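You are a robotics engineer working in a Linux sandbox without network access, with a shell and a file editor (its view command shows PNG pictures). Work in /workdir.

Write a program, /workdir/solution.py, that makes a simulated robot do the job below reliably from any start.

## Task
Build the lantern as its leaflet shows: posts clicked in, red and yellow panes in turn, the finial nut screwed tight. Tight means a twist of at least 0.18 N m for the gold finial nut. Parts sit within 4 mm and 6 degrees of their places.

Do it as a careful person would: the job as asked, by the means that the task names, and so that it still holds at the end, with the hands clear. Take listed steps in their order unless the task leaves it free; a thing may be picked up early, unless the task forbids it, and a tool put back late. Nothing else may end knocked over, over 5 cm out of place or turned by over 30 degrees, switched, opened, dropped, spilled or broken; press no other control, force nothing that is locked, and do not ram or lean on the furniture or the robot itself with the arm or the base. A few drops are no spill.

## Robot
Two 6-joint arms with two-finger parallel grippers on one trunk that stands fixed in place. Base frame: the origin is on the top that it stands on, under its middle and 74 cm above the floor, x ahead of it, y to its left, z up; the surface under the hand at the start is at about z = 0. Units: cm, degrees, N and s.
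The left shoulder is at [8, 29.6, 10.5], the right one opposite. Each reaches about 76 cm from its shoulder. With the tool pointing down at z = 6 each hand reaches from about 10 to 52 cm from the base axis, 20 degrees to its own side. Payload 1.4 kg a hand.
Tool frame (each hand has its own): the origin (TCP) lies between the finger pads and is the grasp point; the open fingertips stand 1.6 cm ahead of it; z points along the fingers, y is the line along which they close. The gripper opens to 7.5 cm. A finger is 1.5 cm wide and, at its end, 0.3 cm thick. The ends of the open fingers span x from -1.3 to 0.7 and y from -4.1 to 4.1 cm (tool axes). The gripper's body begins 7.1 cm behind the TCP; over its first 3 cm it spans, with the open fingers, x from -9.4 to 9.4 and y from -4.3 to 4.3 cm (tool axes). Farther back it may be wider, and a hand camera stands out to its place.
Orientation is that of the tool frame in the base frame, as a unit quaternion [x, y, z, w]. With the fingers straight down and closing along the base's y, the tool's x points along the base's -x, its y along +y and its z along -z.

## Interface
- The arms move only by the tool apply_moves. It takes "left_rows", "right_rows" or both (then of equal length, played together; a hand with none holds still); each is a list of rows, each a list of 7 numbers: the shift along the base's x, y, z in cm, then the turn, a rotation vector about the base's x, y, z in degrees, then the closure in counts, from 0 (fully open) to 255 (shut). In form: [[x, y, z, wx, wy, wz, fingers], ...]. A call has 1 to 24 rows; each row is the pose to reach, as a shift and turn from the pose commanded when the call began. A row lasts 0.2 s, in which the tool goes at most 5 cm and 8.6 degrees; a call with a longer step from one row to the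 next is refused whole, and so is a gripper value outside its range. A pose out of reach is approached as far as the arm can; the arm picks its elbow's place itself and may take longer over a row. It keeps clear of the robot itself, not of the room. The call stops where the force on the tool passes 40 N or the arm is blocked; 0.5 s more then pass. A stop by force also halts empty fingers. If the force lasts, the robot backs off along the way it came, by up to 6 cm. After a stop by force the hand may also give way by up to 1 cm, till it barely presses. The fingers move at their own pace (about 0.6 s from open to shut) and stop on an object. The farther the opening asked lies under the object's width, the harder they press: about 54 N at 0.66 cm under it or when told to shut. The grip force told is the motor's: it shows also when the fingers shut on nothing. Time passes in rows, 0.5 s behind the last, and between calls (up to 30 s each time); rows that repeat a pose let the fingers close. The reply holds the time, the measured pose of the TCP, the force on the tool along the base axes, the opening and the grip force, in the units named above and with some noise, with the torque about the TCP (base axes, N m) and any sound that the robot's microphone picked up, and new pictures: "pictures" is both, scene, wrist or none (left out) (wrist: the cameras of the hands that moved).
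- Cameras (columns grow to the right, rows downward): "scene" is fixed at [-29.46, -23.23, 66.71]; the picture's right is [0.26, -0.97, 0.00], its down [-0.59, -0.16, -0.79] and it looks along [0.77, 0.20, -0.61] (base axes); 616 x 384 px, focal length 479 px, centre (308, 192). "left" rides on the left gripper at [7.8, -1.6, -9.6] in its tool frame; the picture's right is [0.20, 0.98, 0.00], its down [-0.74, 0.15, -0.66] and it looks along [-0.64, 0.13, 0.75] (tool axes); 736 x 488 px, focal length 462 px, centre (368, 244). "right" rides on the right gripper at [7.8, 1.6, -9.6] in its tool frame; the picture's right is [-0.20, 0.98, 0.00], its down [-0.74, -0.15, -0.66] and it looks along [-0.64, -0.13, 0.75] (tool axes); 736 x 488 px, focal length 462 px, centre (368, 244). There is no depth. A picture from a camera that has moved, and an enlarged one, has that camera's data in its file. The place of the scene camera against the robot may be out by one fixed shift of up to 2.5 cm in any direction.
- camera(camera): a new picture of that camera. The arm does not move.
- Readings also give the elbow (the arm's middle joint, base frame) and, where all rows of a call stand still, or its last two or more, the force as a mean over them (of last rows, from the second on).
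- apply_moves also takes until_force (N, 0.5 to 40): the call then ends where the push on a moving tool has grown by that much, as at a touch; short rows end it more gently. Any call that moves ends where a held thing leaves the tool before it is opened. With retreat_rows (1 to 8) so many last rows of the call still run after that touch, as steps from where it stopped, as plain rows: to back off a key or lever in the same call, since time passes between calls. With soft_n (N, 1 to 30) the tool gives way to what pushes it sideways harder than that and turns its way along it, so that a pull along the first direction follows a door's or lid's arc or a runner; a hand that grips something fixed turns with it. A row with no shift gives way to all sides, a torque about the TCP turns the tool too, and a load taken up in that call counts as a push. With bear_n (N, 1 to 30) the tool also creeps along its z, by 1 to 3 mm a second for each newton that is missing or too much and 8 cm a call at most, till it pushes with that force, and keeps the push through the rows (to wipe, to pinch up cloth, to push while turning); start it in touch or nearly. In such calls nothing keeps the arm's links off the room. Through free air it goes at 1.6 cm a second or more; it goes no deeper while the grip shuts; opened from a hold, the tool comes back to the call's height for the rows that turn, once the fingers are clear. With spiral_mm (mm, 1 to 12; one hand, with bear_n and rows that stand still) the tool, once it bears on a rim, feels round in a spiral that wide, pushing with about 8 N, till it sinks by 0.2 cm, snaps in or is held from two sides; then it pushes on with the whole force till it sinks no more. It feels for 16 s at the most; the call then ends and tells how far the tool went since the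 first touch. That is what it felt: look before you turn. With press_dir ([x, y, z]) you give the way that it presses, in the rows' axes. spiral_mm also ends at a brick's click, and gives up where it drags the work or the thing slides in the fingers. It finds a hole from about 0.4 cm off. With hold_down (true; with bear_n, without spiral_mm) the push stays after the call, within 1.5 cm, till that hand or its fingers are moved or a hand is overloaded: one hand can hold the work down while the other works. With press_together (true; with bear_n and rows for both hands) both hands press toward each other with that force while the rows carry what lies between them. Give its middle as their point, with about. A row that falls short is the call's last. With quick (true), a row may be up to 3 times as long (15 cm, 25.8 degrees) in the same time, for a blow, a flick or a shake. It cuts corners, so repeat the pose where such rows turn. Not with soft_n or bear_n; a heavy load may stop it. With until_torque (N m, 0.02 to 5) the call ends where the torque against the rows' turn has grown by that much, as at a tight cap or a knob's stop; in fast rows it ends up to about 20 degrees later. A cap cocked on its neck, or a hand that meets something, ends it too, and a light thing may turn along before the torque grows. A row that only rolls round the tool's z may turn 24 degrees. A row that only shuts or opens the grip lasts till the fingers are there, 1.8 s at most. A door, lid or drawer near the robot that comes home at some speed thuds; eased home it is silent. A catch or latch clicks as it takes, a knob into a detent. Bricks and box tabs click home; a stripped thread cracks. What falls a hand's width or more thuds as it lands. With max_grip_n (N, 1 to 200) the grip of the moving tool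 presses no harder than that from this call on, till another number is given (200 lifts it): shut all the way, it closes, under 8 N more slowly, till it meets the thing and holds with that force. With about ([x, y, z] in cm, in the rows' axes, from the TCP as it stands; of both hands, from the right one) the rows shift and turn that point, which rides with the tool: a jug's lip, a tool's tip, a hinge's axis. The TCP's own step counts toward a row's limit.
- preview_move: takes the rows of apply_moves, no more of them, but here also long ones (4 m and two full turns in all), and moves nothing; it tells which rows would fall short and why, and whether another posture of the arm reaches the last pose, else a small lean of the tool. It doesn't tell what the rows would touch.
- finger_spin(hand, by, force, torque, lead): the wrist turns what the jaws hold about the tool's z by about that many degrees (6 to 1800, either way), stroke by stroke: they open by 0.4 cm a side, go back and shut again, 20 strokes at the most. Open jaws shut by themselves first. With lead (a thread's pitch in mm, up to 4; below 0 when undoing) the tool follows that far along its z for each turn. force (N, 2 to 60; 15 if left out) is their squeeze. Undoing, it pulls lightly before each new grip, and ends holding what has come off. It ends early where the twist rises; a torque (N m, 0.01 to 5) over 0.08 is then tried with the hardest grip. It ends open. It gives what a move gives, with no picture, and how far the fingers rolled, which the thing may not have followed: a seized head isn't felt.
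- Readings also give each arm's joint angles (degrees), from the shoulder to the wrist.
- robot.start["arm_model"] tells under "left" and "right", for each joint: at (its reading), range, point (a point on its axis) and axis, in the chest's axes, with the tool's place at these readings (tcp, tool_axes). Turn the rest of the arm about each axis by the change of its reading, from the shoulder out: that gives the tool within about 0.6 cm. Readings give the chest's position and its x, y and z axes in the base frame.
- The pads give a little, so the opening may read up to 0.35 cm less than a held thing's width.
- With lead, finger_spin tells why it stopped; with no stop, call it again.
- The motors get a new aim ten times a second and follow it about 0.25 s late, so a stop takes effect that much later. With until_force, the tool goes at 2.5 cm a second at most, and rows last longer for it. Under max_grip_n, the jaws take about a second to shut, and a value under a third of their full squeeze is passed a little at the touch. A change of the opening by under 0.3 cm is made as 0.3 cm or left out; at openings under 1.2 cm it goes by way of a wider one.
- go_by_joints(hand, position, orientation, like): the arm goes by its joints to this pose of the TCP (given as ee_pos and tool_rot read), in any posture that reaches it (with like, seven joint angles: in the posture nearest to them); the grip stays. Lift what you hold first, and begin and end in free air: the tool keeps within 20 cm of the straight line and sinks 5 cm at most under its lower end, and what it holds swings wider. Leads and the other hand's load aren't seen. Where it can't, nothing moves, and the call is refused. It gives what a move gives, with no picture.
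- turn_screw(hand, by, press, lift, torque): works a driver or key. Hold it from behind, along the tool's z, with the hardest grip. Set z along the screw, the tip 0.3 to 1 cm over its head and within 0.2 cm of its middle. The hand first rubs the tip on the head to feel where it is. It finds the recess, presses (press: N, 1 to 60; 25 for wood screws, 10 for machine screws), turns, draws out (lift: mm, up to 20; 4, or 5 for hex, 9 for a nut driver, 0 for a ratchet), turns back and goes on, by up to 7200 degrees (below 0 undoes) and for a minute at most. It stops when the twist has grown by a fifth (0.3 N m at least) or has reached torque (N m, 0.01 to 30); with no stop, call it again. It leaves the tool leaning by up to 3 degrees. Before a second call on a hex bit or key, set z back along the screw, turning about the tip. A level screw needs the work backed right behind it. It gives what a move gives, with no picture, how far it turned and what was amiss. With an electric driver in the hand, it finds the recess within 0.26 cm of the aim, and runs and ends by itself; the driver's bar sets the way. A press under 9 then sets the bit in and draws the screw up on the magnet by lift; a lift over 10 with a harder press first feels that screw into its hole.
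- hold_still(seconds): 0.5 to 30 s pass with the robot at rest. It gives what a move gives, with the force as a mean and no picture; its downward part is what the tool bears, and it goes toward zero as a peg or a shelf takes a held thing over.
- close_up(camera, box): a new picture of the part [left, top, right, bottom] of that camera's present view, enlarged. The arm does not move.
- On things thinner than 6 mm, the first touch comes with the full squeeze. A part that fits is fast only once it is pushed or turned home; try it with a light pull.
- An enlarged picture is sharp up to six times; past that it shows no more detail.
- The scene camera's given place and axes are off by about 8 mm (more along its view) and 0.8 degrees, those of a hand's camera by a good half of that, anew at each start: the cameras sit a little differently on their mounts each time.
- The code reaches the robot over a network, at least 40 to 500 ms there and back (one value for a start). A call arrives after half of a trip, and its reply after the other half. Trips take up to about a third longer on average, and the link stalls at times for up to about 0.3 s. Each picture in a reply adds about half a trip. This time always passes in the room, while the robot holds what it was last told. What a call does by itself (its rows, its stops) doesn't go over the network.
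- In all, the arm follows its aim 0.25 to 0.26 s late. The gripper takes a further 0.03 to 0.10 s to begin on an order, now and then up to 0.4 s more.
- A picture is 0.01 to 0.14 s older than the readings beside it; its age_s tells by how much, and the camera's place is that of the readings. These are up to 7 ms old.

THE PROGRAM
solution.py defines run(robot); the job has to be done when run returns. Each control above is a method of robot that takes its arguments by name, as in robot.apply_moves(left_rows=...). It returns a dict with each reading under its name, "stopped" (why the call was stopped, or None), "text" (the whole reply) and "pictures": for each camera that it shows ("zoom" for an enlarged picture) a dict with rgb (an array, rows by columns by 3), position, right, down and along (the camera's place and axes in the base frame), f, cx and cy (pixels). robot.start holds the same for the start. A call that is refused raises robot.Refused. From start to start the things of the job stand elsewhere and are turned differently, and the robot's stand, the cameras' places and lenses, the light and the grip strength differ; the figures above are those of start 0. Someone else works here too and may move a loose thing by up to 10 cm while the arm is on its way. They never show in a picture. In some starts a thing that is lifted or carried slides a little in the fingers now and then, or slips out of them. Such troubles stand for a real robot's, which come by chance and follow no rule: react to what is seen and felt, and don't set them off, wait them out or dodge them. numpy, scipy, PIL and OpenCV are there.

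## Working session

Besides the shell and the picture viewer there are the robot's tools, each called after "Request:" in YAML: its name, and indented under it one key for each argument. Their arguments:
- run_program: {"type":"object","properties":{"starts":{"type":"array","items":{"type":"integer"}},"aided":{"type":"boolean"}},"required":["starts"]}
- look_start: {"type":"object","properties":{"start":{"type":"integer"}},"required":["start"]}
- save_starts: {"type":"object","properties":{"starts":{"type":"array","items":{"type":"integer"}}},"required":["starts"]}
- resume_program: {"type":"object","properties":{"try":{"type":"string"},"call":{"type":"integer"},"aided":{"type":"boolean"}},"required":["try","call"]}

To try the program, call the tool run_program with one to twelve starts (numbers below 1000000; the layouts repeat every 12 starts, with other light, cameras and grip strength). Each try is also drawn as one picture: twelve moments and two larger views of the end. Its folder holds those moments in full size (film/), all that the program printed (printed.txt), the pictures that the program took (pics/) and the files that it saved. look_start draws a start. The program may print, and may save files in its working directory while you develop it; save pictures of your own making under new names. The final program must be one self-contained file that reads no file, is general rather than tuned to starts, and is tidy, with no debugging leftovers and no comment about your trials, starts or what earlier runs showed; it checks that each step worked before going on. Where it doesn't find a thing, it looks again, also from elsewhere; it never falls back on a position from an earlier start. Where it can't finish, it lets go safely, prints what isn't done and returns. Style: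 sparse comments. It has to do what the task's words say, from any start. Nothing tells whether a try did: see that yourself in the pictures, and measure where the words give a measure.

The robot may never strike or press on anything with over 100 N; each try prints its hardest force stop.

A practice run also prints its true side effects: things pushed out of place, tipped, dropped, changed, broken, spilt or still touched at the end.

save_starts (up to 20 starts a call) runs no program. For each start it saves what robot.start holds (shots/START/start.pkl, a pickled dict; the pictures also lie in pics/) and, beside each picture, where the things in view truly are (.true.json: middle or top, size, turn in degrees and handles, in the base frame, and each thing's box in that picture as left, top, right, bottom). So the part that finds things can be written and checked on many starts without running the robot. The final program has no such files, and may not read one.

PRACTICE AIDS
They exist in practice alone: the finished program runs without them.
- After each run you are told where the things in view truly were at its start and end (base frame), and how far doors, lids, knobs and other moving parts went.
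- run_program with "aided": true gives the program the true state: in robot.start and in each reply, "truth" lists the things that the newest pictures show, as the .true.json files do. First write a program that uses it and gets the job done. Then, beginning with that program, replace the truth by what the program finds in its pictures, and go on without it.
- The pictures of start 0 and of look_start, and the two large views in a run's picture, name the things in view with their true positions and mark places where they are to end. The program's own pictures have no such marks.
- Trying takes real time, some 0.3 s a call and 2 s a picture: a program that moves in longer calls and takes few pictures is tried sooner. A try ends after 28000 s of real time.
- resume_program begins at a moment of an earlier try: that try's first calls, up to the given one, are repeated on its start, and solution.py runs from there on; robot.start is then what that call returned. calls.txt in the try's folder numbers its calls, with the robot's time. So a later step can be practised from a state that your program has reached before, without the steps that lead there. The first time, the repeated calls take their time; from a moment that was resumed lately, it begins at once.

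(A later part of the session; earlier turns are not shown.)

```bash
cd /workdir && cat src/e_find.py src/f_survey.py
```

```text
# --------------------------------------------------------------- searching

TABLE_TONE = np.array([3.03, 0.16, 0.2])
CELL = 0.5
GROUND = np.stack(np.meshgrid(np.arange(-8, 74, CELL), np.arange(-58, 46, CELL), [0.], indexing="ij"), -1)[:, :, 0]
LYING_NUT = pose((-1.75, 0, 1.36), ry(99))


def ramp(v, a, b):
    return np.clip((v - a) / (b - a), 0, 1)


class Shot(View):
    """A picture kept for searching, with the arms masked out and its pixels sorted by colour."""

    def __init__(self, picture, arm):
        self.arm, self.q = arm, arm.q
        super().__init__(picture, Node(None, arm.camera.world()))
        for other in arm.room.arms:
            P, r = other.balls(other.q[None])
            uv, C = self.project(P[0])
            for at, depth, radius in zip(uv, C[:, 2], r + (0.25 if other is arm else 1.5)):
                if depth > radius + 1 and np.abs(at).max() < 5000:
                    cv2.circle(self.open, tuple(at.astype(int).tolist()), int(self.f * radius / depth), 0, -1)
        table, some = TABLE_TONE, self.tone[::4, ::4][self.open[::4, ::4] > 0]
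        for wide in (2, 1.5, 1):
            near = (np.abs(some - table) < wide * np.array([0.15, 0.05, 0.05])).all(1)
            table = np.median(some[near], 0) if near.sum() > 400 else table
        b, r, y = np.moveaxis(self.tone - table.astype(np.float32), -1, 0)
        gold = ramp(y, 0.17, 0.33) * ramp(r - y, 0.5, 0.25)
        self.colour = {"gold": gold, "red": ramp(r, 0.42, 0.62) * (1 - gold),
                       "wood": ramp(r, 0.06, 0.15) * ramp(r, 0.75, 0.55) * ramp(b, -0.12, -0.25) * ramp(y, 0.25, 0.1),
                       "white": ramp(b - 1.5 * y - r, 0.14, 0.3) * ramp(b, -0.2, -0.05)}
        self.colour["pane"] = gold + self.colour["red"]

    def colours(self, name, X):
        """How much the points have this colour, and whether they are in the picture."""
        uv, C = self.project(X)
        shown = self.shows(uv, C)
        return sample(self.colour[name], uv) * shown, shown


def spots(xs, ys, zs):
    return np.array([(x, y, z) for x in xs for y in ys for z in np.atleast_1d(zs)], float)


def border(x, y, z):
    return np.r_[spots(np.linspace(-x, x, 5), (-y, y), z), spots((-x, x), np.linspace(-y, y, 5), z)]


def hexagon(r, z):
    corners = lathe([(z, r)], 6)
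    return np.concatenate([corners + s * (np.roll(corners, 1, 0) - corners) for s in (0, 1 / 3, 2 / 3)])


def roof_stencil(z):
    return [("red", np.r_[lathe([(z + 1.5, 7.8)], 6) @ rz(6).T, lathe([(z + 1.5, 7.8)], 6) @ rz(-6).T,
                          lathe([(z + 1.5, 6.5), (z + 1.5, 4)], 6) @ rz(30).T], True),
            ("gold", lathe([(z + 3.6, 1.2)], 6), True), ("red", hexagon(10.6, z + 1.5), False)]


def lying_pane(colour):
    return Pattern([(colour, spots((-3.8, -1.5, 1.5, 3.8), (-1.9, 1.9), 0.4), True), (colour, border(5.5, 3.5, 0.4), False)],
                   range(0, 180, 8), [pose(R=rz(a)) @ pose((-4.55, 0, 0.2), ry(90) @ rz(90)) for a in (0, 180)])


# A stencil lists points that have, or have not, a colour. It is tried at each heading; a match stands for one of the poses.
Pattern = namedtuple("Pattern", "stencil headings poses")
AS_IS, TWOFOLD, SIXFOLD = (list(pose(R=rz(np.arange(n) * 360 / n))) for n in (1, 2, 6))
PATTERNS = {
    "base": Pattern([("wood", np.r_[hexagon(8, DECK), hexagon(4.5, DECK)], True), ("wood", hexagon(11.3, 1.3), False)],
                    range(0, 60, 6), SIXFOLD),
    "roofed": Pattern(roof_stencil(ROOF_SEAT), range(0, 60, 6), SIXFOLD),
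    "roof": Pattern(roof_stencil(0), range(0, 60, 6), AS_IS),
    "post rack": Pattern([("white", border(5.2, 8.7, 2), True), ("white", border(7.3, 10.8, 2), False),
                          ("wood", spots((-3.5, 3.5), (-7, 0, 7), (4, 7)), True)], range(0, 180, 5), TWOFOLD),
    "pane rack": Pattern([("white", border(7.3, 8.8, 2), True), ("white", border(9.3, 10.8, 2), False),
                          ("pane", spots((-6, -2.6, 2.6, 6), (-7.5, 0, 7.5), (4, 8)), True)], range(0, 180, 5), TWOFOLD),
    "ring": Pattern([("white", lathe([(4.4, 1.25)], 8), True), ("white", lathe([(4.4, 3.2), (0, 3.6)], 12), False)], [0], AS_IS),
    "nut": Pattern([("gold", lathe([(1.5, 0.6)], 6), True), ("pane", lathe([(1.5, 3), (1.5, 4)], 12), False),
                    ("white", lathe([(0, 3)], 12), False)], [0], AS_IS + [pose(R=rz(a)) @ LYING_NUT for a in range(0, 360, 30)]),
    "post": Pattern([("wood", spots(np.linspace(-3.8, 3.8, 7), [0], 0.7), True), ("wood", border(5.6, 1.8, 0.7), False)],
                    range(0, 180, 6), [T @ pose((-4.5, 0, 0.675), ry(90)) for T in TWOFOLD]),
    "red": lying_pane("red"), "yellow": lying_pane("gold")}


def scan(shots, pattern, allowed, n=5):
    """The best few matches of a stencil on the table: score, and pose."""
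    layers, best, yaw = {}, np.zeros(GROUND.shape[:2]), np.zeros(GROUND.shape[:2])
    for colour, z in {(colour, z) for colour, P, _ in pattern.stencil for z in P[:, 2]}:
        value, shown = np.sum([shot.colours(colour, GROUND + (0, 0, z)) for shot in shots], 0)
        layers[colour, z] = np.pad(cv2.GaussianBlur((value / (shown + 0.2)).astype(np.float32), (0, 0), 0.7), 40)
    w, h = best.shape
    for a in pattern.headings:
        score = np.ones_like(best)
        for colour, P, wanted in pattern.stencil:
            cells = np.round(P @ rz(a).T / CELL).astype(int) + 40
            mean = sum(layers[colour, z][i:i + w, j:j + h] for (i, j, _), z in zip(cells, P[:, 2])) / len(P)
            score *= 0.03 + mean if wanted else (1 - mean) ** 2
        yaw[score > best] = a
        best = np.maximum(best, score)
    best, found = best * allowed, []
    while len(found) < n and best.max() > max([0.25 * s for s, _ in found], default=0):
        at = np.unravel_index(np.argmax(best), best.shape)
        found.append((best[at], pose(GROUND[at], rz(yaw[at]))))
        best[norm(GROUND - GROUND[at], axis=2) < 3] = 0
    return found


def resting(node, cm, degrees):
    """The expected pose of a thing that can shift and turn on the table."""
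    A = np.kron(np.eye(2), node.T[:3, :3])
    return node.T.copy(), A.T @ spread([cm, cm, 0.03], [0.1, 0.1, degrees]) @ A


WORKTOP = np.array([p for p in spots(np.arange(2, 64, 4), np.arange(-46, 27, 4), 2) if p[0] > 16 or abs(p[1]) < 20])


class Survey:
    """Finds the things on the table with the hands' cameras, from high above them."""

    def __init__(self, room):
        self.room, self.shots, self.shown, self.calibrated = room, [], {}, False

    def lookouts(self, arm):
        """Poses and postures with the hand clear above everything."""
        q = rad(arm.random.uniform((-100, -45, 55, 45, -50, -110), (100, 30, 140, 83, 50, 110), (14000, 6)))
        T = arm.true(q)[0]
        q = q[(T[:, 2, 3] > 16.5) & (T[:, 2, 3] < 32) & (T[:, 2, 2] < -0.6) & (T[:, 0, 3] > 0)]
        q = q[(arm.lowest(q) > 15.5) & (arm.clearance(q) > 1.6)]
        return arm.true(q)[0], q

    def shoot(self, arm, T, score):
        arm.travel_to_one(T[np.argsort(-score)])
        self.shots.append(Shot(arm.robot.camera(camera=arm.name)["pictures"][arm.name], arm))
        return self.shots[-1]

    def sweep(self):
        """New shots that cover the whole worktop, each time from other places."""
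        self.shots, need = [], np.ones(len(WORKTOP))
        for arm in self.room.arms:
            def covered(T):
                sight = (T @ arm.camera.T)[..., None, :3, 3] - WORKTOP
                return arm.sees(T, WORKTOP) * ramp(norm(sight, axis=-1), 75, 35) * ramp(unit(sight)[..., 2], 0.25, 0.7)

            T, _ = self.lookouts(arm)
            side = ramp((WORKTOP[:, 1] + 8) * np.sign(arm.root[1]), -30, 5) + 0.2
            for _ in range(4 if len(T) else 0):
                self.shoot(arm, T, covered(T) @ (need * side))
                need *= 1 - 0.8 * covered(arm.hand.T)
            arm.park()
        print("  sweep", len(T), np.percentile(need, (50, 80, 95)).round(2))  #D

    def stock(self, rack):
        """The parts that stand in a rack; of the panes, the three least red ones are yellow."""
        seats, redness = rack_seats(rack), []
        for seat in seats:
            face = apply(seat.node.world(), spots(np.linspace(-2, 2, 5), [0], (6, 7, 8, 8.7)))
            red, gold = (sum(shot.colours(name, face)[0].sum() for shot in self.shots) for name in ("red", "gold"))
            redness.append((red + 1) / (red + gold + 2))
        return [Node("yellow" if seat.kind == "red" and share < np.median(redness) else seat.kind, seat.node.T, rack)
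                for seat, share in zip(seats, redness)]

    def match(self, thing, parts):
        """Fits a thing and the parts on it to the nearest shots; tells how well these show it, from 0 to 1."""
        middle, slack = apply(thing.T, [(0, 0, 1.5)]), 1 if self.calibrated else 7
        shots = [s for s in self.shots if s.shows(*s.project(middle))[0]]
        shots = sorted(shots, key=lambda s: norm(s.camera.place - middle))[:5]
        self.shown = {}
        if not shots:
            return np.nan
        targets = [thing, *parts]
        free = {s.camera: (s.camera.T.copy(), spread(0.15 * slack, 0.35 * slack)) for s in shots}
        free.update({part: (part.T, spread(0.1, 1)) for part in parts})
        fit = Fit([(s, targets) for s in shots], {**free, thing: resting(thing, 1.5, 15)},
                  targets + [t for t in self.room.things if t not in targets])
        if not self.calibrated or BULK[thing.kind][0][0] > 5:
            fit.rough(2 if self.calibrated else 4)
        share, length = fit.refine((1.2, 0.8, 0.5, 0.25)).support()
        for node, (T, _) in free.items():
            node.T = T
        self.shown = {part: fit.support([part])[0] for part in parts if fit.support([part])[1] > 25}
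        return share * length / (length + 8)

    def search_seats(self, part):
        """Looks for a lost part in the empty seats."""
        room = self.room
        for seat in room.seats:
            if seat.takes(part) and seat.holder in room.things:
                twin, before = Node(part.kind, seat.node.T, seat.holder), seat.holder.T
                self.match(seat.holder, [t for t in room.things if t.parent is seat.holder] + [twin])
                seat.holder.T = before
                print("  seat", part.kind, seat.node.place, self.shown.get(twin))  #D
                if self.shown.get(twin, 0) > 0.65:
                    room.lost.remove(part)
                    room.things.append(twin)
                    seat.part, seat.loose = twin, seat.holder.kind == "base" and part.kind in ("post", "nut")
                    return True
        return False

    def search(self, thing):
        """Looks for a lost thing in the present shots."""
        room, old = self.room, thing.T
        parts = [t for t in room.lost if t.parent is thing]
        fresh = "rack" in thing.kind and not any(seat.holder is thing for seat in room.seats)
        allowed = np.min([norm(GROUND[..., :2] - arm.root[:2], axis=2) for arm in room.arms], 0) < 62
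        for other in room.things + room.fixed:
            if other.parent is None:
                allowed &= gap_to(other, GROUND + (0, 0, 0.5)) > 0
        pattern = PATTERNS["roofed" if any(t.kind == "roof" for t in parts) else thing.kind]
        best = (0.55, None, None)
        for score, T in scan(self.shots, pattern, allowed):
            tried = []  #D
            for P in pattern.poses if parts or len(pattern.poses) > 6 else pattern.poses[:1]:
                thing.T = T @ P
                load = self.stock(thing) if fresh else parts
                support = self.match(thing, load) - (apart(thing.T, old)[1] / 6000 if parts else 0)
                tried.append(support)  #D
                if support > best[0]:
                    best = (support, thing.T, load)
            print("  scan", thing.kind, round(score, 2), T[:2, 3], np.sort(tried)[::-1][:3].round(2))  #D
            if best[0] > 0.75:
                break
        _, T, load = best
        thing.T = old if T is None else T
        if T is None:
            return False
        room.lost = [t for t in room.lost if t is not thing and t not in load]
        room.things += [thing, *load]
        if fresh:
            for seat, part in zip(rack_seats(thing), load):
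                seat.part = part
                room.seats.append(seat)
        if self.calibrated:
            room.widen([thing])
        return True

    def find(self):
        """Searches for all that is lost, and looks again from elsewhere while something still is."""
        room = self.room
        for again in range(4):
            if again and room.lost:
                self.sweep()
            for thing in sorted((t for t in room.lost if t.parent is None), key=lambda t: -BULK[t.kind][0][1]):
                if not self.search(thing):
                    self.search_seats(thing)
        if any(t.kind == "base" for t in room.lost):
            raise Trouble("the base is nowhere to be seen")

    def review(self):
        """Checks that everything is where it was, and finds what is not."""
        room = self.room
        self.sweep()
        for thing in [t for t in room.things if t.parent is None]:
            family, old = room.family(thing), thing.T
            support = self.match(thing, [t for t in family if t is not thing])
            print("  review", thing.kind, round(support, 2), np.round(apart(old, thing.T), 1), np.round(list(self.shown.values()), 1))  #D
            if support < 0.65:
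                thing.T = old
                room.things = [t for t in room.things if t not in family]
                room.lost += family
            else:
                for part in [part for part, share in self.shown.items() if share < 0.3]:
                    room.lose(part)
        self.find()

    def fit_mounts(self):
        """Finds how each camera sits on its hand, from the outline of the open fingers."""
        for arm in self.room.arms:
            view = View(arm.robot.start["pictures"][arm.name], arm.camera)
            fit = Fit([(view, arm.fingers)], {arm.camera: (arm.mount, spread(0.45, 0.45))}, [arm.hand, *arm.fingers])
            fit.rough(1.4).refine((0.6, 0.4, 0.2, 0.1))
            print("mount", arm.name, np.round(fit.support(), 2))  #D

    def sightings(self, arm, base):
        """Postures of the arm, each with the hand's pose against the base as its camera saw it."""
        been, seen = [arm.q], []
        T, q = arm.viewpoints(base.place + (0, 0, 3), (22, 36), n=6000)
        T, q = (x[arm.lowest(q) > 15.5] for x in (T, q))
        while len(seen) < 4 and len(been) - len(seen) < 3:
            shot = self.shoot(arm, T, norm(q[:, None] - np.array(been), axis=2).min(1))
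            been.append(arm.q)
            fit = Fit([(shot, [base])], {shot.camera: (shot.camera.T.copy(), spread(1, 3))}, [base])
            share, length = fit.rough(4).refine((1.2, 0.8, 0.5, 0.25, 0.15)).support()
            print("  sighting", arm.name, round(share, 2), round(length))  #D
            if share > 0.7 and length > 150:
                seen.append((arm, arm.q, inv(base.T) @ shot.camera.T @ inv(arm.camera.T)))
        arm.park()
        return seen

    def calibrate(self, base):
        """Finds the joints' zero errors from sightings of the base; tells whether these agreed."""
        arms = self.room.arms
        seen = [s for arm in arms for s in self.sightings(arm, base)]
        if len(seen) < 8:
            return False

        def misses(x):
            T, out = pose((x[0], x[1], 0), rz(x[2])), [x[3:] / np.tile(np.repeat([rad(1.5), 0.1, rad(0.4)], (6, 3, 3)), 2)]
            for arm, q, relative in seen:
                y = x[3:].reshape(2, 12)[arms.index(arm)]
                model = forward(arm.root, q + y[:6])[0] @ pose(y[6:9], expm(y[9:]))
                out.append(twist_of(inv(model) @ T @ relative) / np.repeat([0.1, rad(0.2)], 3))
            return np.concatenate(out)

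        found = least_squares(misses, np.r_[base.place[:2], heading(base.T[:3, 0]), np.zeros(24)], x_scale="jac")
        print("calib", np.round(np.sqrt(np.mean(found.fun[24:] ** 2)), 2), (found.x[:2] - base.place[:2]).round(2))  #D
        if np.sqrt(np.mean(found.fun[24:] ** 2)) > 2:
            return False
        base.T = pose((*found.x[:2], 0), rz(found.x[2]))
        for arm, y in zip(arms, found.x[3:].reshape(2, 12)):
            arm.zero, arm.tool = y[:6], pose(y[6:9], expm(y[9:]))
            arm.put(arm.q)
        for shot in self.shots:
            shot.camera.T = shot.arm.true(shot.q)[0] @ shot.arm.camera.T
        return True

    def begin(self):
        """Gets to know the arms and the kit, and gives the base."""
        room, base = self.room, Node("base", np.eye(4))
        self.fit_mounts()
        for arm in room.arms:
            arm.rise()
        for _ in range(4):
            room.things, room.lost = [], [base]
            self.sweep()
            self.find()
            if self.calibrate(base):
                break
        else:
            raise Trouble("the sightings of the base do not agree")
        self.calibrated = True
        room.lost = [Node(kind, np.eye(4)) for kind in ("pane rack", "post rack", "roof", "ring", "nut")]
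        keep_survey(self)  #D
        self.find()
        if room.lost:
            raise Trouble(f"the {room.lost[0].kind} is nowhere to be seen")
        room.widen([base])
        room.floor = 0
        return base
```

```bash
cd /workdir && cat w/aid.py w/x6.py w/x7.py w/x.sh w/log.sh w/lib.py; ls runs/025_start104 | wc -l; ls runs
```

```text
# ---- development aids (never in the final file)
import pickle,time,traceback
from PIL import Image
LOG=[]
class Tap:
    def __init__(s,r): TAP[:]=[s];s.r=r;s.start=r.start;s.Refused=r.Refused;s.truth=r.start.get('truth');s.last=r.start;s.tag='';s.n=0;s.pics=0
    def __getattr__(s,k):
        f=getattr(s.r,k)
        def g(**kw):
            o=f(**kw);s.n+=1
            if 'time' in o: s.last=o
            if o.get('pictures'):
                s.truth=o.get('truth');s.pics+=1
                if 0: LOG.append(dict(tag=s.tag,n=s.n,pictures={c:dict(p) for c,p in o['pictures'].items()},cam=kw.get('camera'),truth=o.get('truth'),last={a:b for a,b in s.last.items() if a not in('pictures','truth')}))
            return o
        return g
def dump(robot): pickle.dump([dict(robot.start)]+LOG,open('log.pkl','wb'))
KINDS={'lantern base':'base','lantern roof':'roof','lantern post':'post','red lantern pane':'red','yellow lantern pane':'yellow','ring light':'ring','gold finial nut':'nut'}
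def true_pose(t):
    k=KINDS[t['name']];c=np.array(t['centre'],float)
    if k=='nut' or t['tilt']>30: 
        R=rz(t["yaw"])@ry(t["tilt"]);return pose(c-R[:,2]*t['size'][2]/2,R)
    return pose([c[0],c[1],t['foot_top_z'][0]],rz(t['yaw']))
def truth_nodes(things): return [Node(KINDS[t['name']],true_pose(t)) for t in things or [] if t['name'] in KINDS]
def show(a,tag=''):
    r=a.reply;print(f"  [{a.robot.n}] {tag}",a.name,'lag',((a.reading-a.command)[:3,3]*10).round(1),'F',a.force,'tq',a.torque,'w',a.width,[l[:170] for l in r['text'].split('\n') if not l.startswith(('left_','right_','chest','time','stops so')) and 'allow a turn' not in l])
def keep(job,fit):
    V=[v for v,_ in fit.looks];N=list(set(n for t in list(fit.things)+[v.camera for v in V]+list(fit.free)+[t for _,T in fit.looks for t in T] for n in t.chain()));I={n:i for i,n in enumerate(N)};I[None]=None
    pickle.dump(dict(nodes=[(n.kind,n.T,I[n.parent]) for n in N],looks=[(v.key,I[v.camera],[I[t] for t in T]) for v,T in fit.looks],free={I[n]:x for n,x in fit.free.items()},things=[I[t] for t in fit.things],truth=TAP[0].truth),open(f'k{TAP[0].n:04d}.pkl','wb'))
import builtins
def print0(*a,**k):
    if TAP and not getattr(TAP[0],'offline',0):
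        with open('dbg.txt','a') as f: builtins.print(*a,file=f)
    else: builtins.print(*a,**k)
_vi=View.__init__
def _view_init(s,p,c):
    _vi(s,p,c);s.key=(np.round(p['position'],2).tolist(),float(p['f']),TAP[0].pics if TAP else 0)
View.__init__=_view_init;TAP=[]
def draw(fit,view):
    im=(255*(np.clip(view.rgb,0,255)/255)**.8).astype(np.uint8)
    for o,goal,value,reach,noise in getattr(fit,'jobs',[]):
        if o.view is not view: continue
        uv=view.project(o.points())[0];miss=goal-(uv*o.normal).sum(1)[:,None]
        hit=((np.abs(miss)<2.5*noise[:,None])&(value>.25)).any(1)
        for u,h in zip(uv,hit): cv2.circle(im,tuple(np.round(u*8).astype(int)),7,(0,255,0) if h else (0,0,255),-1,cv2.LINE_AA,3)
    return im
def report(job,fit,tag):
    n=TAP[0].n;s=[]
    for k,(view,tg) in enumerate(fit.looks):
        s.append('/'.join('%.2f:%d'%fit.support([t],view) for t in tg if t.parent is None or t.parent.kind=='palm')+' all %.2f:%d'%fit.support(None,view))
        Image.fromarray(draw(fit,view)).save(f'f{n:04d}_{k}_{tag.replace(" ","_")}.jpg',quality=88)
    mv=' '.join(f"{nd.kind}({apart(T0,nd.T)[0]*10:.1f},{apart(T0,nd.T)[1]:.1f})" for nd,(T0,_) in fit.free.items() if nd.parent is None or nd.parent.kind=='palm')
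    print(f'  [{n}] {tag}:',' | '.join(s),mv)
def true_of(job,node):
    if node is None: return None
    L=[t for t in TAP[0].truth or [] if KINDS.get(t['name'])==node.kind]
    if not L: return None
    c=apply(node.world(),[0,0,L[0]['size'][2]/2]);t=min(L,key=lambda t:norm(c-t['centre']));return (np.round(c-t['centre'],1).tolist(),t['centre'],t['yaw'],t['tilt'])
def rough_racks(room):
    for kinds,rack in ((('post',),'post rack'),(('red','yellow'),'pane rack')):
        P=room.of(*kinds);R=P[0].T[:3,:3];X=np.array([p.place for p in P])@R
        c=(X.min(0)+X.max(0))/2;c[2]=0;room.things.append(Node(rack,pose(R@c,R)))
def truth_setup(job,truth):
    room=job.room;room.things=truth_nodes(truth);rough_racks(room);room.widen(room.things);room.floor=0
    for p in room.of('post'): p.attach(room.of('post rack')[0])
    for p in room.of('red','yellow'): p.attach(room.of('pane rack')[0])
    job.base=room.of('base')[0];room.seats=[s for r in room.of('post rack','pane rack') for s in rack_seats(r)]
    for s in room.seats: s.part=min(room.of('post','red','yellow'),key=lambda p:norm(p.place-s.node.place));s.part.rest=s.part.T.copy()
    job.steps=lantern_seats(job.base,room.arms);room.seats+=job.steps
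import io,zlib,base64
class Saver(pickle.Pickler):
    def persistent_id(s,o):
        if isinstance(o,type) and globals().get(o.__name__) is o and o.__module__==Trouble.__module__: return ('c',o.__name__)
        if isinstance(o,Tap): return ('r',0)
        if isinstance(o,Hold): return ('h',[(k,v.index(o)) for k,v in HOLDS.items() if o in v][0])
        if isinstance(o,list):
            for k,v in SHAPE.items():
                if o is v: return ('s',k)
def dumps(o):
    b=io.BytesIO();Saver(b).dump(o);return b.getvalue()
def loads(b,robot=None):
    class L(pickle.Unpickler):
        def persistent_load(s,p): return {'c':lambda k:globals()[k],'r':lambda k:robot,'s':lambda k:SHAPE[k],'h':lambda k:HOLDS[k[0]][k[1]]}[p[0]](p[1])
    return L(io.BytesIO(b)).load()
def checkpoint(job):
    shots,job.survey.shots=job.survey.shots,[];r=TAP[0]
    for a in job.room.arms: a.reply=None
    open(f's{r.n:04d}.pkl','wb').write(dumps(job));job.survey.shots=shots;print(f'CHECKPOINT {r.n} t={r.last["time"]:.0f}')
    STOP[0]-=1
    if STOP[0]<0: raise Done()
STOP=[999]
def on_cut(a):
    print('  CUT',a.name,a.robot.n,'q',deg(a.q).round(),'tcp',a.hand.place,'cam',a.camera.place,'elbow',a.reply[a.name+'_elbow'],'F',a.force,[l[:200] for l in a.reply['text'].split('\n') if not l.startswith(('left_','right_','chest','time','stops so'))])
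def keep_survey(sv):
    if not TAP: return
    shots,sv.shots=sv.shots,[]
    for a in sv.room.arms: a.reply=None
    open(f'v{TAP[0].n:04d}.pkl','wb').write(dumps((sv,[(s.key,s.arm,s.q,s.camera.T,s.other_q) for s in shots])));sv.shots=shots
_si=Shot.__init__
def _shot_init(s,p,arm): _si(s,p,arm);s.other_q=arm.room.other(arm).q
Shot.__init__=_shot_init
def tell_plan(job,seat):
    p=job.plan;print(seat.kind.upper(),'' if p.seat is seat else 'DETOUR',p.seat.node.place.round(1),round(p.score,1),p.arm.name,'lean',angle(p.pick[:3,2],-UP).round(),angle(p.place[:3,2],-UP).round())
np.set_printoptions(suppress=True,precision=2,linewidth=200,legacy='1.25')
class Done(BaseException): pass
_run=run
def run(robot):
    robot=Tap(robot)
    try:
        if 'STATE' in globals():
            job=loads(zlib.decompress(base64.b64decode(STATE)),robot);robot.n=STATE_N
            fresh=globals().get('upgrade');fresh and fresh(job)
            job.build()
        else: _run(robot)
    except Done: pass
    except Exception: traceback.print_exc()
    print('cpu',round(time.process_time()),'calls',robot.n,'pics',robot.pics,'t',robot.last['time'])
def peek(job,tag): pass
def nut_hook(*a): pass

def peek(job,tag):
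    r=TAP[0];a=job.room.other(job.plan.arm);r.camera(camera='scene');T=r.truth or []
    print('  PEEK',tag,[(t['name'][-4:],t['centre'],t['yaw'],t['tilt']) for t in T if t['name'] in('lantern base','gold finial nut','lantern roof')])
def nut_hook(job,stops,T,centre,now):
    arm=job.plan.arm
    if stops: print(repr(arm.reply['stopped']));peek(job,'stop')
    if stops==2:
        T0=arm.command
        for a in range(0,61,4):
            arm.play([orbit(T0,centre,-a)]*3);show(arm,f'wind {a} {deg(logm(arm.reading[:3,:3] @ T0[:3, :3].T)[2]):.1f}')
            if a%12==0: peek(job,a)
#!/bin/bash
# build an experiment: src + aids + given files
cd /workdir; cat src/*.py w/aid.py "$@" > solution.py; python3 -m py_compile solution.py
#!/bin/bash
# short view of a run's log
grep -v "scan\|sighting\|sweep\|^  CUT.*was asked" $1/printed.txt | sed "s/ None//g; s/\[\"stopped in row.*//; s/\['stopped in row.*/STOP/; s/ \[\]$//" | cut -c1-${2:-170}
import glob
exec(''.join(open(f).read() for f in sorted(glob.glob('/workdir/src/*.py'))))
exec(open('/workdir/w/dev.py').read());exec(open('/workdir/w/aid.py').read())
np.set_printoptions(suppress=True,precision=2,linewidth=180)
class Fake:
    class Refused(Exception): pass
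    def __init__(s,start): s.start=start
def loadfit(run,n):
    k=pickle.load(open(f'{run}/k{n:04d}.pkl','rb'));P=sorted((f for f in glob.glob(run+'/pics/*.png') if '/000_' not in f),key=lambda f:int(f.split('/')[-1].split('_')[0]))
    N=[Node(kind,T) for kind,T,_ in k['nodes']]
    for nd,(_,_,p) in zip(N,k['nodes']): nd.parent=None if p is None else N[p]
    looks=[]
    for (pos,f,i),c,T in k['looks']:
        p=loadpng(P[i-1]);assert norm(p['position']-pos)<.05,(p['position'],pos)
        looks.append((View(p,N[c]),[N[t] for t in T]))
    return Fit(looks,{N[i]:x for i,x in k['free'].items()},[N[i] for i in k['things']]),k['truth']
def loadjob(run,n):
    job=loads(open(f'{run}/s{n:04d}.pkl','rb').read(),None);job.room.whim=0;return job
def loadshots(job,run,a,b):
    out=[]
    for f in sorted(glob.glob(run+'/pics/*.png'),key=lambda f:int(f.split('/')[-1].split('_')[0])):
        n,name=f.split('/')[-1][:-4].split('_')
        if a<=int(n)<=b and name in HANDS:
            p=loadpng(f);arm=getattr(job.room,name);o=job.room.other(arm)
            for x in (arm,o): x.shift,x.skew,x.width=np.zeros(3),np.eye(3),0
            o.put(o.solve(o.parking())[0]);arm.put(inverse(arm.root,campose(p)@inv(arm.mount))[0]);out.append(Shot(p,arm));out[-1].name=n
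    return out
312
002_start1
003_start4
004_start4
005_start4
006_start4
007_start2
008_start4
009_start0
009_start4
009_start7
010_start7
011_start7
012_start7
014_start4
014_start9
015_start12
015_start13
016_start16
017_start16
018_start16
019_start16
020_start16
021_start16
022_start21
023_start26
024_start25
025_start104
025_start107
```

```bash
cd /workdir && w/log.sh runs/025_start104 200 | sed -n '/^RED/,$p' | head -170
```

```text
RED  [ 20.  -16.    1.1] 11.2 right lean 15.0 15.0
  [287] fix pane rack: 1.00:58 all 0.99:266 palm(5.3,1.2) pane rack(0.5,0.1)
  [289] fix pane rack: 0.99:70 all 0.99:329 palm(0.6,0.2) pane rack(0.3,0.1)
  [291] closed right lag [-0.4 -0.8 -0.4] F [ 0.1 -0.1 -0.4] tq [ 0.01  0.   -0.01] w 0.33
  watch 512 14.1 [[ 7. 11. 29.]] [-53. -15. 105.  66. -22. -37.]
  [297] fix base: 0.98:169/0.96:73 all 0.93:501 | 0.93:202/1.00:37 all 0.91:466 palm(1.2,0.1) palm(2.7,0.4) red(0.9,0.3) base(0.3,0.0)
  [301] fix base: 0.94:221/0.74:34 all 0.91:540 | 0.92:184/1.00:30 all 0.91:442 palm(0.7,0.5) palm(0.2,0.1) red(0.2,0.3) base(0.2,0.1)
  miss [0.07 0.54]
  [304] lower 0.7 at [0.05 0.04 0.69] right lag [-1.4  0.1 -0.4] F [-0.4  2.9  1.6] tq [-0.03  0.05 -0.01] w 0.33
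  [305] lower -0.1 at [-0.04  0.01  0.08] right lag [-1.7  0.3  0.9] F [1.2 0.6 5.6] tq [-0.06  0.15 -0.01] w 0.33
  [309] fix base: 0.92:196 all 0.91:509 | 0.90:191 all 0.90:455 palm(0.6,0.2) palm(0.4,0.1) base(0.1,0.0)
  confirm red [ 0.93 81.51] 0.06 0.2
CHECKPOINT 309 t=508
RED  [ 10.7 -10.5   1.1] 10.0 right lean 15.0 15.0
  [313] fix pane rack: 0.98:86 all 0.97:331 palm(2.6,1.1) pane rack(0.2,0.1)
  [316] fix pane rack: 1.00:80 all 0.98:335 palm(0.8,0.1) pane rack(0.4,0.1)
  [319] closed right lag [-0.6  0.3 -1. ] F [-0.3 -0.4  0.5] tq [0.03 0.   0.03] w 0.33
  [323] glance base: 0.98:117/0.97:75 all 0.98:295 palm(4.1,0.7) red(0.7,0.7) base(0.1,0.0)
  watch 528 13.4 [[40. 10. 31.]] [-41.  -5.  93.  56. -25. 111.]
  [327] fix base: 0.85:214/0.97:71 all 0.90:607 | 0.93:261/0.98:41 all 0.90:618 palm(3.2,0.8) palm(4.1,0.6) red(1.6,0.4) base(0.1,0.1)
  [334] fix base: 0.97:240/0.87:31 all 0.93:577 | 0.93:253/1.00:48 all 0.91:624 palm(0.6,0.2) palm(0.7,0.1) red(0.8,0.5) base(0.2,0.1)
  miss [0.05 1.1 ]
  [338] lower 0.7 at [-0.09  0.01  1.23] right lag [-0.6  0.   5.8] F [ 1.2 -1.6 20.2] tq [-0.17  0.09  0.01] w 0.33
  [341] fix base: 0.96:225/0.92:49 all 0.92:586 | 0.88:265/0.96:24 all 0.89:603 palm(0.4,0.2) palm(0.5,0.1) red(1.1,1.0) base(0.1,0.1)
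  miss [0.11 0.67]
  [345] lower 0.7 at [-0.04 -0.19  1.24] right lag [-1.  -3.   4.9] F [-1.4 -2.8 16.8] tq [0.17 0.12 0.01] w 0.33
  [348] fix base: 0.96:219/0.92:47 all 0.92:578 | 0.90:255/0.87:39 all 0.89:611 palm(0.5,0.1) palm(0.3,0.1) red(1.7,1.1) base(0.1,0.0)
  miss [0.15 0.74]
  [351] lower 0.7 at [-0.01 -0.01  1.16] right lag [-0.7 -2.2  4.8] F [-0.6 -1.9 23.4] tq [-0.09  0.05  0.  ] w 0.33
  [354] fix base: 0.96:239/0.87:38 all 0.91:593 | 0.91:255/0.98:54 all 0.90:634 palm(0.9,0.2) palm(0.7,0.1) red(1.9,0.9) base(0.3,0.1)
  miss [0.14 0.95]
  [358] lower 0.7 at [0.03 0.04 0.77] right lag [-0.2 -0.6  0.5] F [0.3 2.8 1.8] tq [0.01 0.03 0.02] w 0.33
  [359] lower -0.1 at [-0.07  0.03  0.03] right lag [-0.9 -0.3  1.4] F [-0.1  1.3  9.5] tq [-0.22  0.03  0.  ] w 0.33
  [363] fix base: 0.95:214 all 0.93:585 | 0.86:255 all 0.88:623 palm(1.6,0.2) palm(0.4,0.1) base(0.2,0.0)
  confirm red [ 0.96 82.45] 0.06 0.3
CHECKPOINT 363 t=584
RED  [20.1 -5.2  1.1] 9.0 right lean 5.0 5.0
  [368] fix pane rack: 1.00:91 all 0.99:277 palm(3.6,1.1) pane rack(0.3,0.0)
  [371] fix pane rack: 1.00:81 all 0.99:280 palm(0.3,0.2) pane rack(0.1,0.1)
  [374] closed right lag [-0.1 -0.  -0. ] F [ 0.1 -0.1  0.3] tq [0.01 0.01 0.  ] w 0.33
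  [377] glance base: 0.87:143/0.98:53 all 0.91:438 palm(3.4,0.2) red(0.8,0.5) base(0.3,0.1)
  watch 399 14.1 [[36. 24. 24.]] [-18. -15. 104.  73. -45. 111.]
  [381] fix base: 0.88:215/0.96:69 all 0.91:596 | 0.82:156/0.96:80 all 0.77:523 palm(2.4,0.3) palm(4.1,0.9) red(1.1,0.5) base(0.3,0.2)
  [386] fix base: 0.86:239/0.93:43 all 0.90:648 | 0.81:204/1.00:87 all 0.79:606 palm(0.6,0.1) palm(0.7,0.0) red(0.4,0.2) base(0.2,0.1)
  miss [0.07 0.56]
  [390] lower 0.7 at [0.   0.04 0.84] right lag [-0.3 -0.4  0.9] F [ 0.2 -0.2  1.8] tq [-0.01  0.03  0.02] w 0.33
  [391] lower -0.1 at [ 0.02  0.04 -0.  ] right lag [-0.1  0.   1.4] F [2.  2.2 5.9] tq [-0.15 -0.12  0.04] w 0.33
  [395] fix base: 0.81:212 all 0.88:616 | 0.75:199 all 0.76:636 palm(0.8,0.2) palm(0.8,0.1) base(0.2,0.1)
  confirm red [  0.98 111.7 ] 0.08 0.1
CHECKPOINT 395 t=632
YELLOW  [ 13.8 -16.    1.1] 6.3 right lean 5.0 5.0
  [399] fix pane rack: 1.00:85 all 0.98:223 palm(2.9,1.0) pane rack(0.3,0.0)
  [401] fix pane rack: 1.00:91 all 0.98:246 palm(0.8,0.1) pane rack(0.4,0.1)
  [405] closed right lag [-0.5 -0.2 -0.9] F [-0.7  0.9  0.5] tq [-0.01  0.01 -0.01] w 0.33
  watch 516 13.0 [[11. 12. 23.]] [-54.  -6. 108.  58. -43.  -7.]
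  [411] fix base: 0.95:161/0.96:72 all 0.89:448 | 0.80:217/0.98:42 all 0.82:559 palm(1.3,0.5) palm(2.0,0.5) yellow(2.3,0.5) base(0.2,0.0)
  [417] fix base: 0.80:170/0.98:50 all 0.88:466 | 0.77:194/0.98:47 all 0.82:521 palm(0.6,0.1) palm(0.5,0.1) yellow(0.4,0.3) base(0.1,0.0)
  miss [0.09 0.42]
  [421] lower 0.7 at [-0.07 -0.    1.11] right lag [-0.4 -0.4  3.4] F [ 0.1  1.5 14.5] tq [-0.21 -0.3  -0.01] w 0.33
  [425] fix base: 0.89:169/0.96:49 all 0.91:470 | 0.75:194/0.94:35 all 0.80:504 palm(0.4,0.2) palm(0.2,0.1) yellow(1.6,0.9) base(0.2,0.1)
  miss [0.08 1.1 ]
  [429] lower 0.7 at [-0.38 -0.2   1.22] right lag [-1.9 -1.9  5. ] F [ 1.1 -1.4 23.5] tq [-0.22 -0.29 -0.02] w 0.33
  [432] fix base: 0.81:168/0.98:41 all 0.88:454 | 0.76:194/0.98:47 all 0.83:520 palm(0.5,0.1) palm(0.3,0.1) yellow(0.3,0.2) base(0.1,0.1)
  miss [0.11 0.29]
  [436] lower 0.7 at [-0.03 -0.12  1.04] right lag [-0.4 -1.   3. ] F [-0.7  3.2 16. ] tq [-0.31 -0.28 -0.02] w 0.33
  [441] fix base: 0.85:150/0.99:66 all 0.91:465 | 0.80:194/0.96:46 all 0.82:513 palm(0.8,0.1) palm(0.6,0.2) yellow(0.4,0.3) base(0.4,0.3)
  miss [0.11 0.25]
  [444] lower 0.7 at [-0.3  -0.24  1.22] right lag [-1.3 -2.   4.4] F [ 2.  -0.5 22.8] tq [-0.14 -0.19 -0.06] w 0.33
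  [449] fix base: 0.89:167/0.98:52 all 0.92:463 | 0.81:194/0.96:46 all 0.83:517 palm(0.7,0.1) palm(0.3,0.0) yellow(1.6,0.7) base(0.1,0.0)
  miss [0.06 0.66]
  [453] lower 0.7 at [-0.17 -0.12  1.26] right lag [-1.5 -1.3  5.3] F [ 0.3 -0.7 23. ] tq [-0.22 -0.34 -0.02] w 0.33
Setback: the yellow does not go in
  review base 0.79 [0.2 0.3] [0.9 1.  0.9 0.9 0.5 0.9 0.8 0.8 0.9]
  review pane rack 0.94 [0.2 0.4] [0.9]
  review post rack 0.76 [0.1 0.3]
  review roof 0.88 [0.2 0.1]
  review nut 0.84 [0.2 1. ]
CHECKPOINT 482 t=768
  [484] glance base: 0.82:91/0.89:82 all 0.90:383 palm(2.5,0.3) yellow(7.1,5.5) base(0.2,0.1)
  watch 564 14.0 [[28.  7. 27.]] [-65.  -8.  99.  78. -14. 109.]
  [489] fix base: 0.93:159/0.97:72 all 0.89:445 | 0.79:100/0.91:45 all 0.88:393 palm(2.4,0.4) palm(3.3,0.2) yellow(14.4,8.5) base(0.5,0.1)
  [495] fix base: 0.91:151/0.98:41 all 0.91:434 | 0.74:80/0.92:49 all 0.86:381 palm(0.8,0.5) palm(0.6,0.3) yellow(0.4,0.2) base(0.4,0.1)
  miss [0.11 0.59]
  [499] lower 0.7 at [0.01 0.01 0.91] right lag [ 1.8 -0.4  0.7] F [0.2 2.9 7.1] tq [-0.21 -0.23  0.  ] w 0.33
  [500] lower -0.1 at [-0.24  0.17  0.74] right lag [0. 0. 0.] F [1.7 1.1 2.9] tq [-0.05 -0.01  0.02] w 0.33 
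  [503] fix base: 0.88:135/0.98:65 all 0.90:442 | 0.77:78/0.92:49 all 0.87:382 palm(0.7,0.3) palm(0.7,0.1) yellow(3.7,2.6) base(0.1,0.0)
  miss [0.13 1.94]
  [507] lower 0.7 at [-0.42 -0.05  1.26] right lag [-1.  -2.1  4.8] F [ 4.9 -3.8 23.3] tq [-0.2  -0.27 -0.01] w 0.33
  [512] fix base: 0.92:156/0.97:56 all 0.92:459 | 0.77:80/0.95:44 all 0.87:377 palm(0.6,0.2) palm(0.5,0.1) yellow(3.4,0.4) base(0.1,0.1)
  miss [0.31 0.8 ]
  [515] fix base: 0.89:152/0.98:49 all 0.90:450 | 0.75:81/0.87:53 all 0.85:392 palm(0.4,0.1) palm(0.4,0.2) yellow(0.2,0.1) base(0.2,0.0)
  miss [0.07 0.42]
  [519] lower 0.7 at [-0.08  0.08  1.22] right lag [ 0.3 -1.8  4.1] F [ 4.9 -3.  20.8] tq [-0.14 -0.17 -0.02] w 0.33
  [523] fix base: 0.91:153/0.96:51 all 0.90:453 | 0.77:80/0.90:50 all 0.86:385 palm(0.7,0.1) palm(0.4,0.1) yellow(0.9,0.6) base(0.2,0.1)
  miss [0.06 0.82]
  [525] lower 0.7 at [-0.14 -0.04  1.19] right lag [-0.1 -1.2  4. ] F [ 3.6 -0.6 18.8] tq [-0.19 -0.32 -0.04] w 0.33
  [530] fix base: 0.90:151/0.96:46 all 0.89:455 | 0.78:79/0.93:53 all 0.86:388 palm(0.5,0.1) palm(0.1,0.0) yellow(0.1,0.1) base(0.1,0.0)
  miss [0.1  0.63]
  [533] lower 0.7 at [-0.15 -0.01  1.17] right lag [-0.1 -2.5  4.4] F [ 6.1 -3.7 21.2] tq [0.01 0.13 0.  ] w 0.33
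Setback: the yellow does not go in
  review base 0.86 [0.1 0.2] [1.  1.  1.  0.9 0.9 0.7 0.9 0.9 0.6 1. ]
  review pane rack 0.92 [0.2 0.1] [0.8 0.9]
  review post rack 0.96 [0.  0.1]
  review roof 0.91 [0.1 0.2]
  review nut 0.87 [0.1 0.5]
CHECKPOINT 560 t=900
  [562] glance pane rack: 1.00:62/0.97:57 all 0.99:134 palm(1.2,0.3) yellow(1.5,1.3) pane rack(0.1,0.1)
  watch 582 12.6 [[49.  6. 21.]] [-33.  13.  95.  33. -46. 108.]
  [566] fix pane rack: 1.00:99/0.97:65 all 0.99:164 | 0.96:106/1.00:67 all 0.98:267 palm(3.4,0.5) palm(2.9,0.5) yellow(1.6,1.8) pane rack(0.3,0.3)
  [571] fix pane rack: 1.00:104/0.79:65 all 0.92:170 | 0.97:110/1.00:71 all 0.98:272 palm(1.0,0.1) palm(0.3,0.1) yellow(0.3,0.1) pane rack(0.4,0.1)
  miss [0.16 0.16]
  [574] lower 0.7 at [-0.07 -0.03  0.78] right lag [ 0.1 -0.1 -0.9] F [-0.1  0.2  0.7] tq [0.06 0.01 0.02] w 0.3
  [575] lower -0.1 at [ 0.02 -0.01 -0.03] right lag [ 0.3 -0.2 -0.7] F [0.3 1.  1.9] tq [ 0.04  0.07 -0.01] w 0.3
  [579] fix pane rack: 1.00:90 all 0.88:130 | 0.98:111 all 0.99:265 palm(0.4,0.5) palm(1.1,0.1) pane rack(0.1,0.2)
  confirm yellow [ 0.82 89.4 ] 0.49 5.0
CHECKPOINT 579 t=923
YELLOW  [ 13.8 -16.2   1.1] 6.1 right lean 5.0 0.0
  [584] fix pane rack: 1.00:82 all 0.99:217 palm(4.1,0.5) pane rack(0.3,0.1)
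  [587] fix pane rack: 1.00:98 all 0.99:251 palm(0.8,0.1) pane rack(0.4,0.1)
  [590] closed right lag [ 0.6 -1.3 -1.3] F [-2.8 -0.5 -0.5] tq [0.03 0.   0.03] w 0.33
  watch 555 13.7 [[31. 15. 33.]] [-57.  -5.  88.  77.   7.  85.]
  [597] fix base: 0.96:167/0.96:75 all 0.89:453 | 0.69:211/0.98:66 all 0.80:723 palm(3.5,0.4) palm(2.3,0.6) yellow(1.6,0.6) base(0.3,0.1)
  [603] fix base: 0.82:168/0.93:39 all 0.88:459 | 0.69:191/0.97:63 all 0.81:726 palm(1.0,0.4) palm(0.7,0.1) yellow(0.2,0.4) base(0.3,0.1)
  miss [0.13 0.93]
  [607] lower 0.7 at [-0.27 -0.13  1.32] right lag [-1.1 -2.7  4.7] F [ 2.8 -2.5 23.6] tq [-0.17 -0.22  0.03] w 0.33
  [612] fix base: 0.81:168/0.93:39 all 0.87:469 | 0.67:193/0.98:62 all 0.80:730 palm(0.3,0.1) palm(0.1,0.0) yellow(1.1,0.8) base(0.1,0.1)
  miss [0.03 1.13]
  [616] lower 0.7 at [-0.34 -0.15  1.24] right lag [-2.1 -3.2  4.7] F [ 4.3 -2.1 26.2] tq [-0.13 -0.08 -0.03] w 0.33
  [620] fix base: 0.83:148/0.98:57 all 0.88:469 | 0.65:183/0.97:63 all 0.80:727 palm(0.8,0.2) palm(0.6,0.0) yellow(0.6,0.5) base(0.0,0.1)
  miss [0.08 0.6 ]
  [623] lower 0.7 at [-0.08 -0.09  1.17] right lag [ 0.9 -2.1  4. ] F [ 2.6  0.  20.3] tq [-0.24 -0.21  0.02] w 0.33
  [626] fix base: 0.92:168/0.92:37 all 0.90:467 | 0.67:192/0.98:63 all 0.80:727 palm(0.9,0.2) palm(0.7,0.1) yellow(0.7,0.2) base(0.2,0.1)
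  miss [0.09 0.34]
  [630] lower 0.7 at [-0.3  -0.1   1.28] right lag [-1.6 -1.6  4.7] F [ 1.2 -1.1 22.3] tq [-0.22 -0.3  -0.01] w 0.33
  [634] fix base: 0.86:172/0.90:39 all 0.89:458 | 0.64:191/0.98:62 all 0.80:726 palm(0.8,0.2) palm(0.2,0.0) yellow(0.5,0.4) base(0.3,0.1)
  miss [0.06 0.63]
  [638] lower 0.7 at [-0.2  -0.09  1.3 ] right lag [-0.2 -2.9  4.3] F [ 4.4 -3.5 23. ] tq [-0.04  0.06 -0.02] w 0.33
Setback: the yellow does not go in
  review base 0.78 [0.3 0.2] [1.  0.8 0.6 0.6 0.9 0.7 0.8]
  review pane rack 0.96 [0.1 0.2] [1. 1.]
  review post rack 0.88 [0.3 0.2]
  review roof 0.89 [0.1 0.1]
  review nut 0.74 [0.2 0.2]
CHECKPOINT 665 t=1066
  [667] glance pane rack: 1.00:50/0.94:61 all 0.96:163 palm(2.2,0.4) yellow(5.0,1.5) pane rack(0.2,0.0)
  watch 558 11.9 [[44. -1. 25.]] [-47.   8. 103.   5. -29.  92.]
  [671] fix pane rack: 0.99:87/0.96:72 all 0.99:267 | 0.99:89/0.98:53 all 0.95:210 palm(5.0,0.9) palm(2.9,0.5) yellow(5.1,1.6) pane rack(0.3,0.3)
  [676] fix pane rack: 0.99:92/0.88:72 all 0.96:272 | 0.99:90/0.95:54 all 0.96:206 palm(0.5,0.1) palm(0.1,0.1) yellow(0.4,0.3) pane rack(0.3,0.0)
  miss [0.14 0.19]
  [678] lower 0.7 at [-0.03  0.02  0.88] right lag [-0.7 -0.4  0.7] F [ 0.3 -0.7  0.9] tq [0.04 0.02 0.04] w 0.33
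  [679] lower -0.1 at [0.02 0.02 0.04] right lag [-0.5 -0.2  1.6] F [ 1.9 -0.1  6.9] tq [0.08 0.05 0.01] w 0.33
  [683] fix pane rack: 1.00:82 all 0.92:211 | 0.98:90 all 0.96:205 palm(0.4,0.3) palm(0.6,0.1) pane rack(0.1,0.1)
  confirm yellow [ 0.81 88.51] 0.29 3.6
CHECKPOINT 683 t=1088
YELLOW  [ 13.6 -16.    1.1] 9.3 right lean 4.0 0.0
  [687] fix pane rack: 1.00:86 all 0.99:214 palm(0.6,0.5) pane rack(0.1,0.0)
  [690] fix pane rack: 0.99:95 all 0.99:247 palm(0.1,0.1) pane rack(0.0,0.1)
  [692] closed right lag [ 0.3 -1.6 -0.8] F [-0.5  0.5 -0.2] tq [-0.01 -0.01 -0.04] w 0.33
Setback: no clear way for the right arm
  review base 0.8 [0.2 0.3] [1.  1.  0.6 0.5 0.5 0.7 0.8 0.8 0.9]
  review pane rack 0.95 [0.2 0.2] [1. 1.]
  review post rack 0.73 [0.4 0. ]
  review roof 0.9 [0.1 0.1]
  review nut 0.85 [0.3 0.6]
CHECKPOINT 714 t=1151
  watch 585 13.8 [[31. 10. 32.]] [-52. -15.  94.  69. -26. 104.]
  [719] fix base: 0.97:165/0.97:72 all 0.91:453 | 0.84:79/0.92:36 all 0.86:304 palm(1.9,0.7) palm(2.0,0.5) yellow(2.5,1.4) base(0.3,0.5)
  [725] fix base: 0.90:163/0.95:38 all 0.90:469 | 0.79:59/0.89:26 all 0.82:270 palm(1.4,0.5) palm(1.0,0.4) yellow(0.6,0.4) base(0.5,0.2)
  miss [0.23 0.52]
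  [729] lower 0.7 at [-0.27 -0.17  1.21] right lag [-1.  -3.8  3.8] F [ 2.8 -2.  22.3] tq [-0.14 -0.19 -0.02] w 0.33
```

```bash
cd /workdir && ls runs/025_start104/ | grep -E "f04(11|17|25|32|41|49)|f06(03|12)" ; ls runs/025_start104 | grep -v "^[fks][0-9]"; cat w/mont.py; python3 w/mont.py /tmp/m.png 2 1.0 runs/025_start104/f0425_*.jpg runs/025_start104/f0612_*.jpg
```

```text
f0411_0_fix_base.jpg
f0411_1_fix_base.jpg
f0417_0_fix_base.jpg
f0417_1_fix_base.jpg
f0425_0_fix_base.jpg
f0425_1_fix_base.jpg
f0432_0_fix_base.jpg
f0432_1_fix_base.jpg
f0441_0_fix_base.jpg
f0441_1_fix_base.jpg
f0449_0_fix_base.jpg
f0449_1_fix_base.jpg
f0603_0_fix_base.jpg
f0603_1_fix_base.jpg
f0612_0_fix_base.jpg
f0612_1_fix_base.jpg
calls.txt
film
film.png
pics
printed.txt
solution.py
v0045.pkl
import sys
from PIL import Image, ImageDraw
out=sys.argv[1]; cols=int(sys.argv[2]); sc=float(sys.argv[3]); fs=sys.argv[4:]
ims=[Image.open(f).convert('RGB') for f in fs]
w=int(max(i.width for i in ims)*sc); h=int(max(i.height for i in ims)*sc)
rows=(len(ims)+cols-1)//cols
m=Image.new('RGB',(w*cols,h*rows))
for k,i in enumerate(ims):
    j=i.resize((int(i.width*sc),int(i.height*sc)),Image.LANCZOS)
    ImageDraw.Draw(j).text((3,3),fs[k].split('/')[-1],fill=(0,255,255))
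    m.paste(j,((k%cols)*w,(k//cols)*h))
m.save(out)
```

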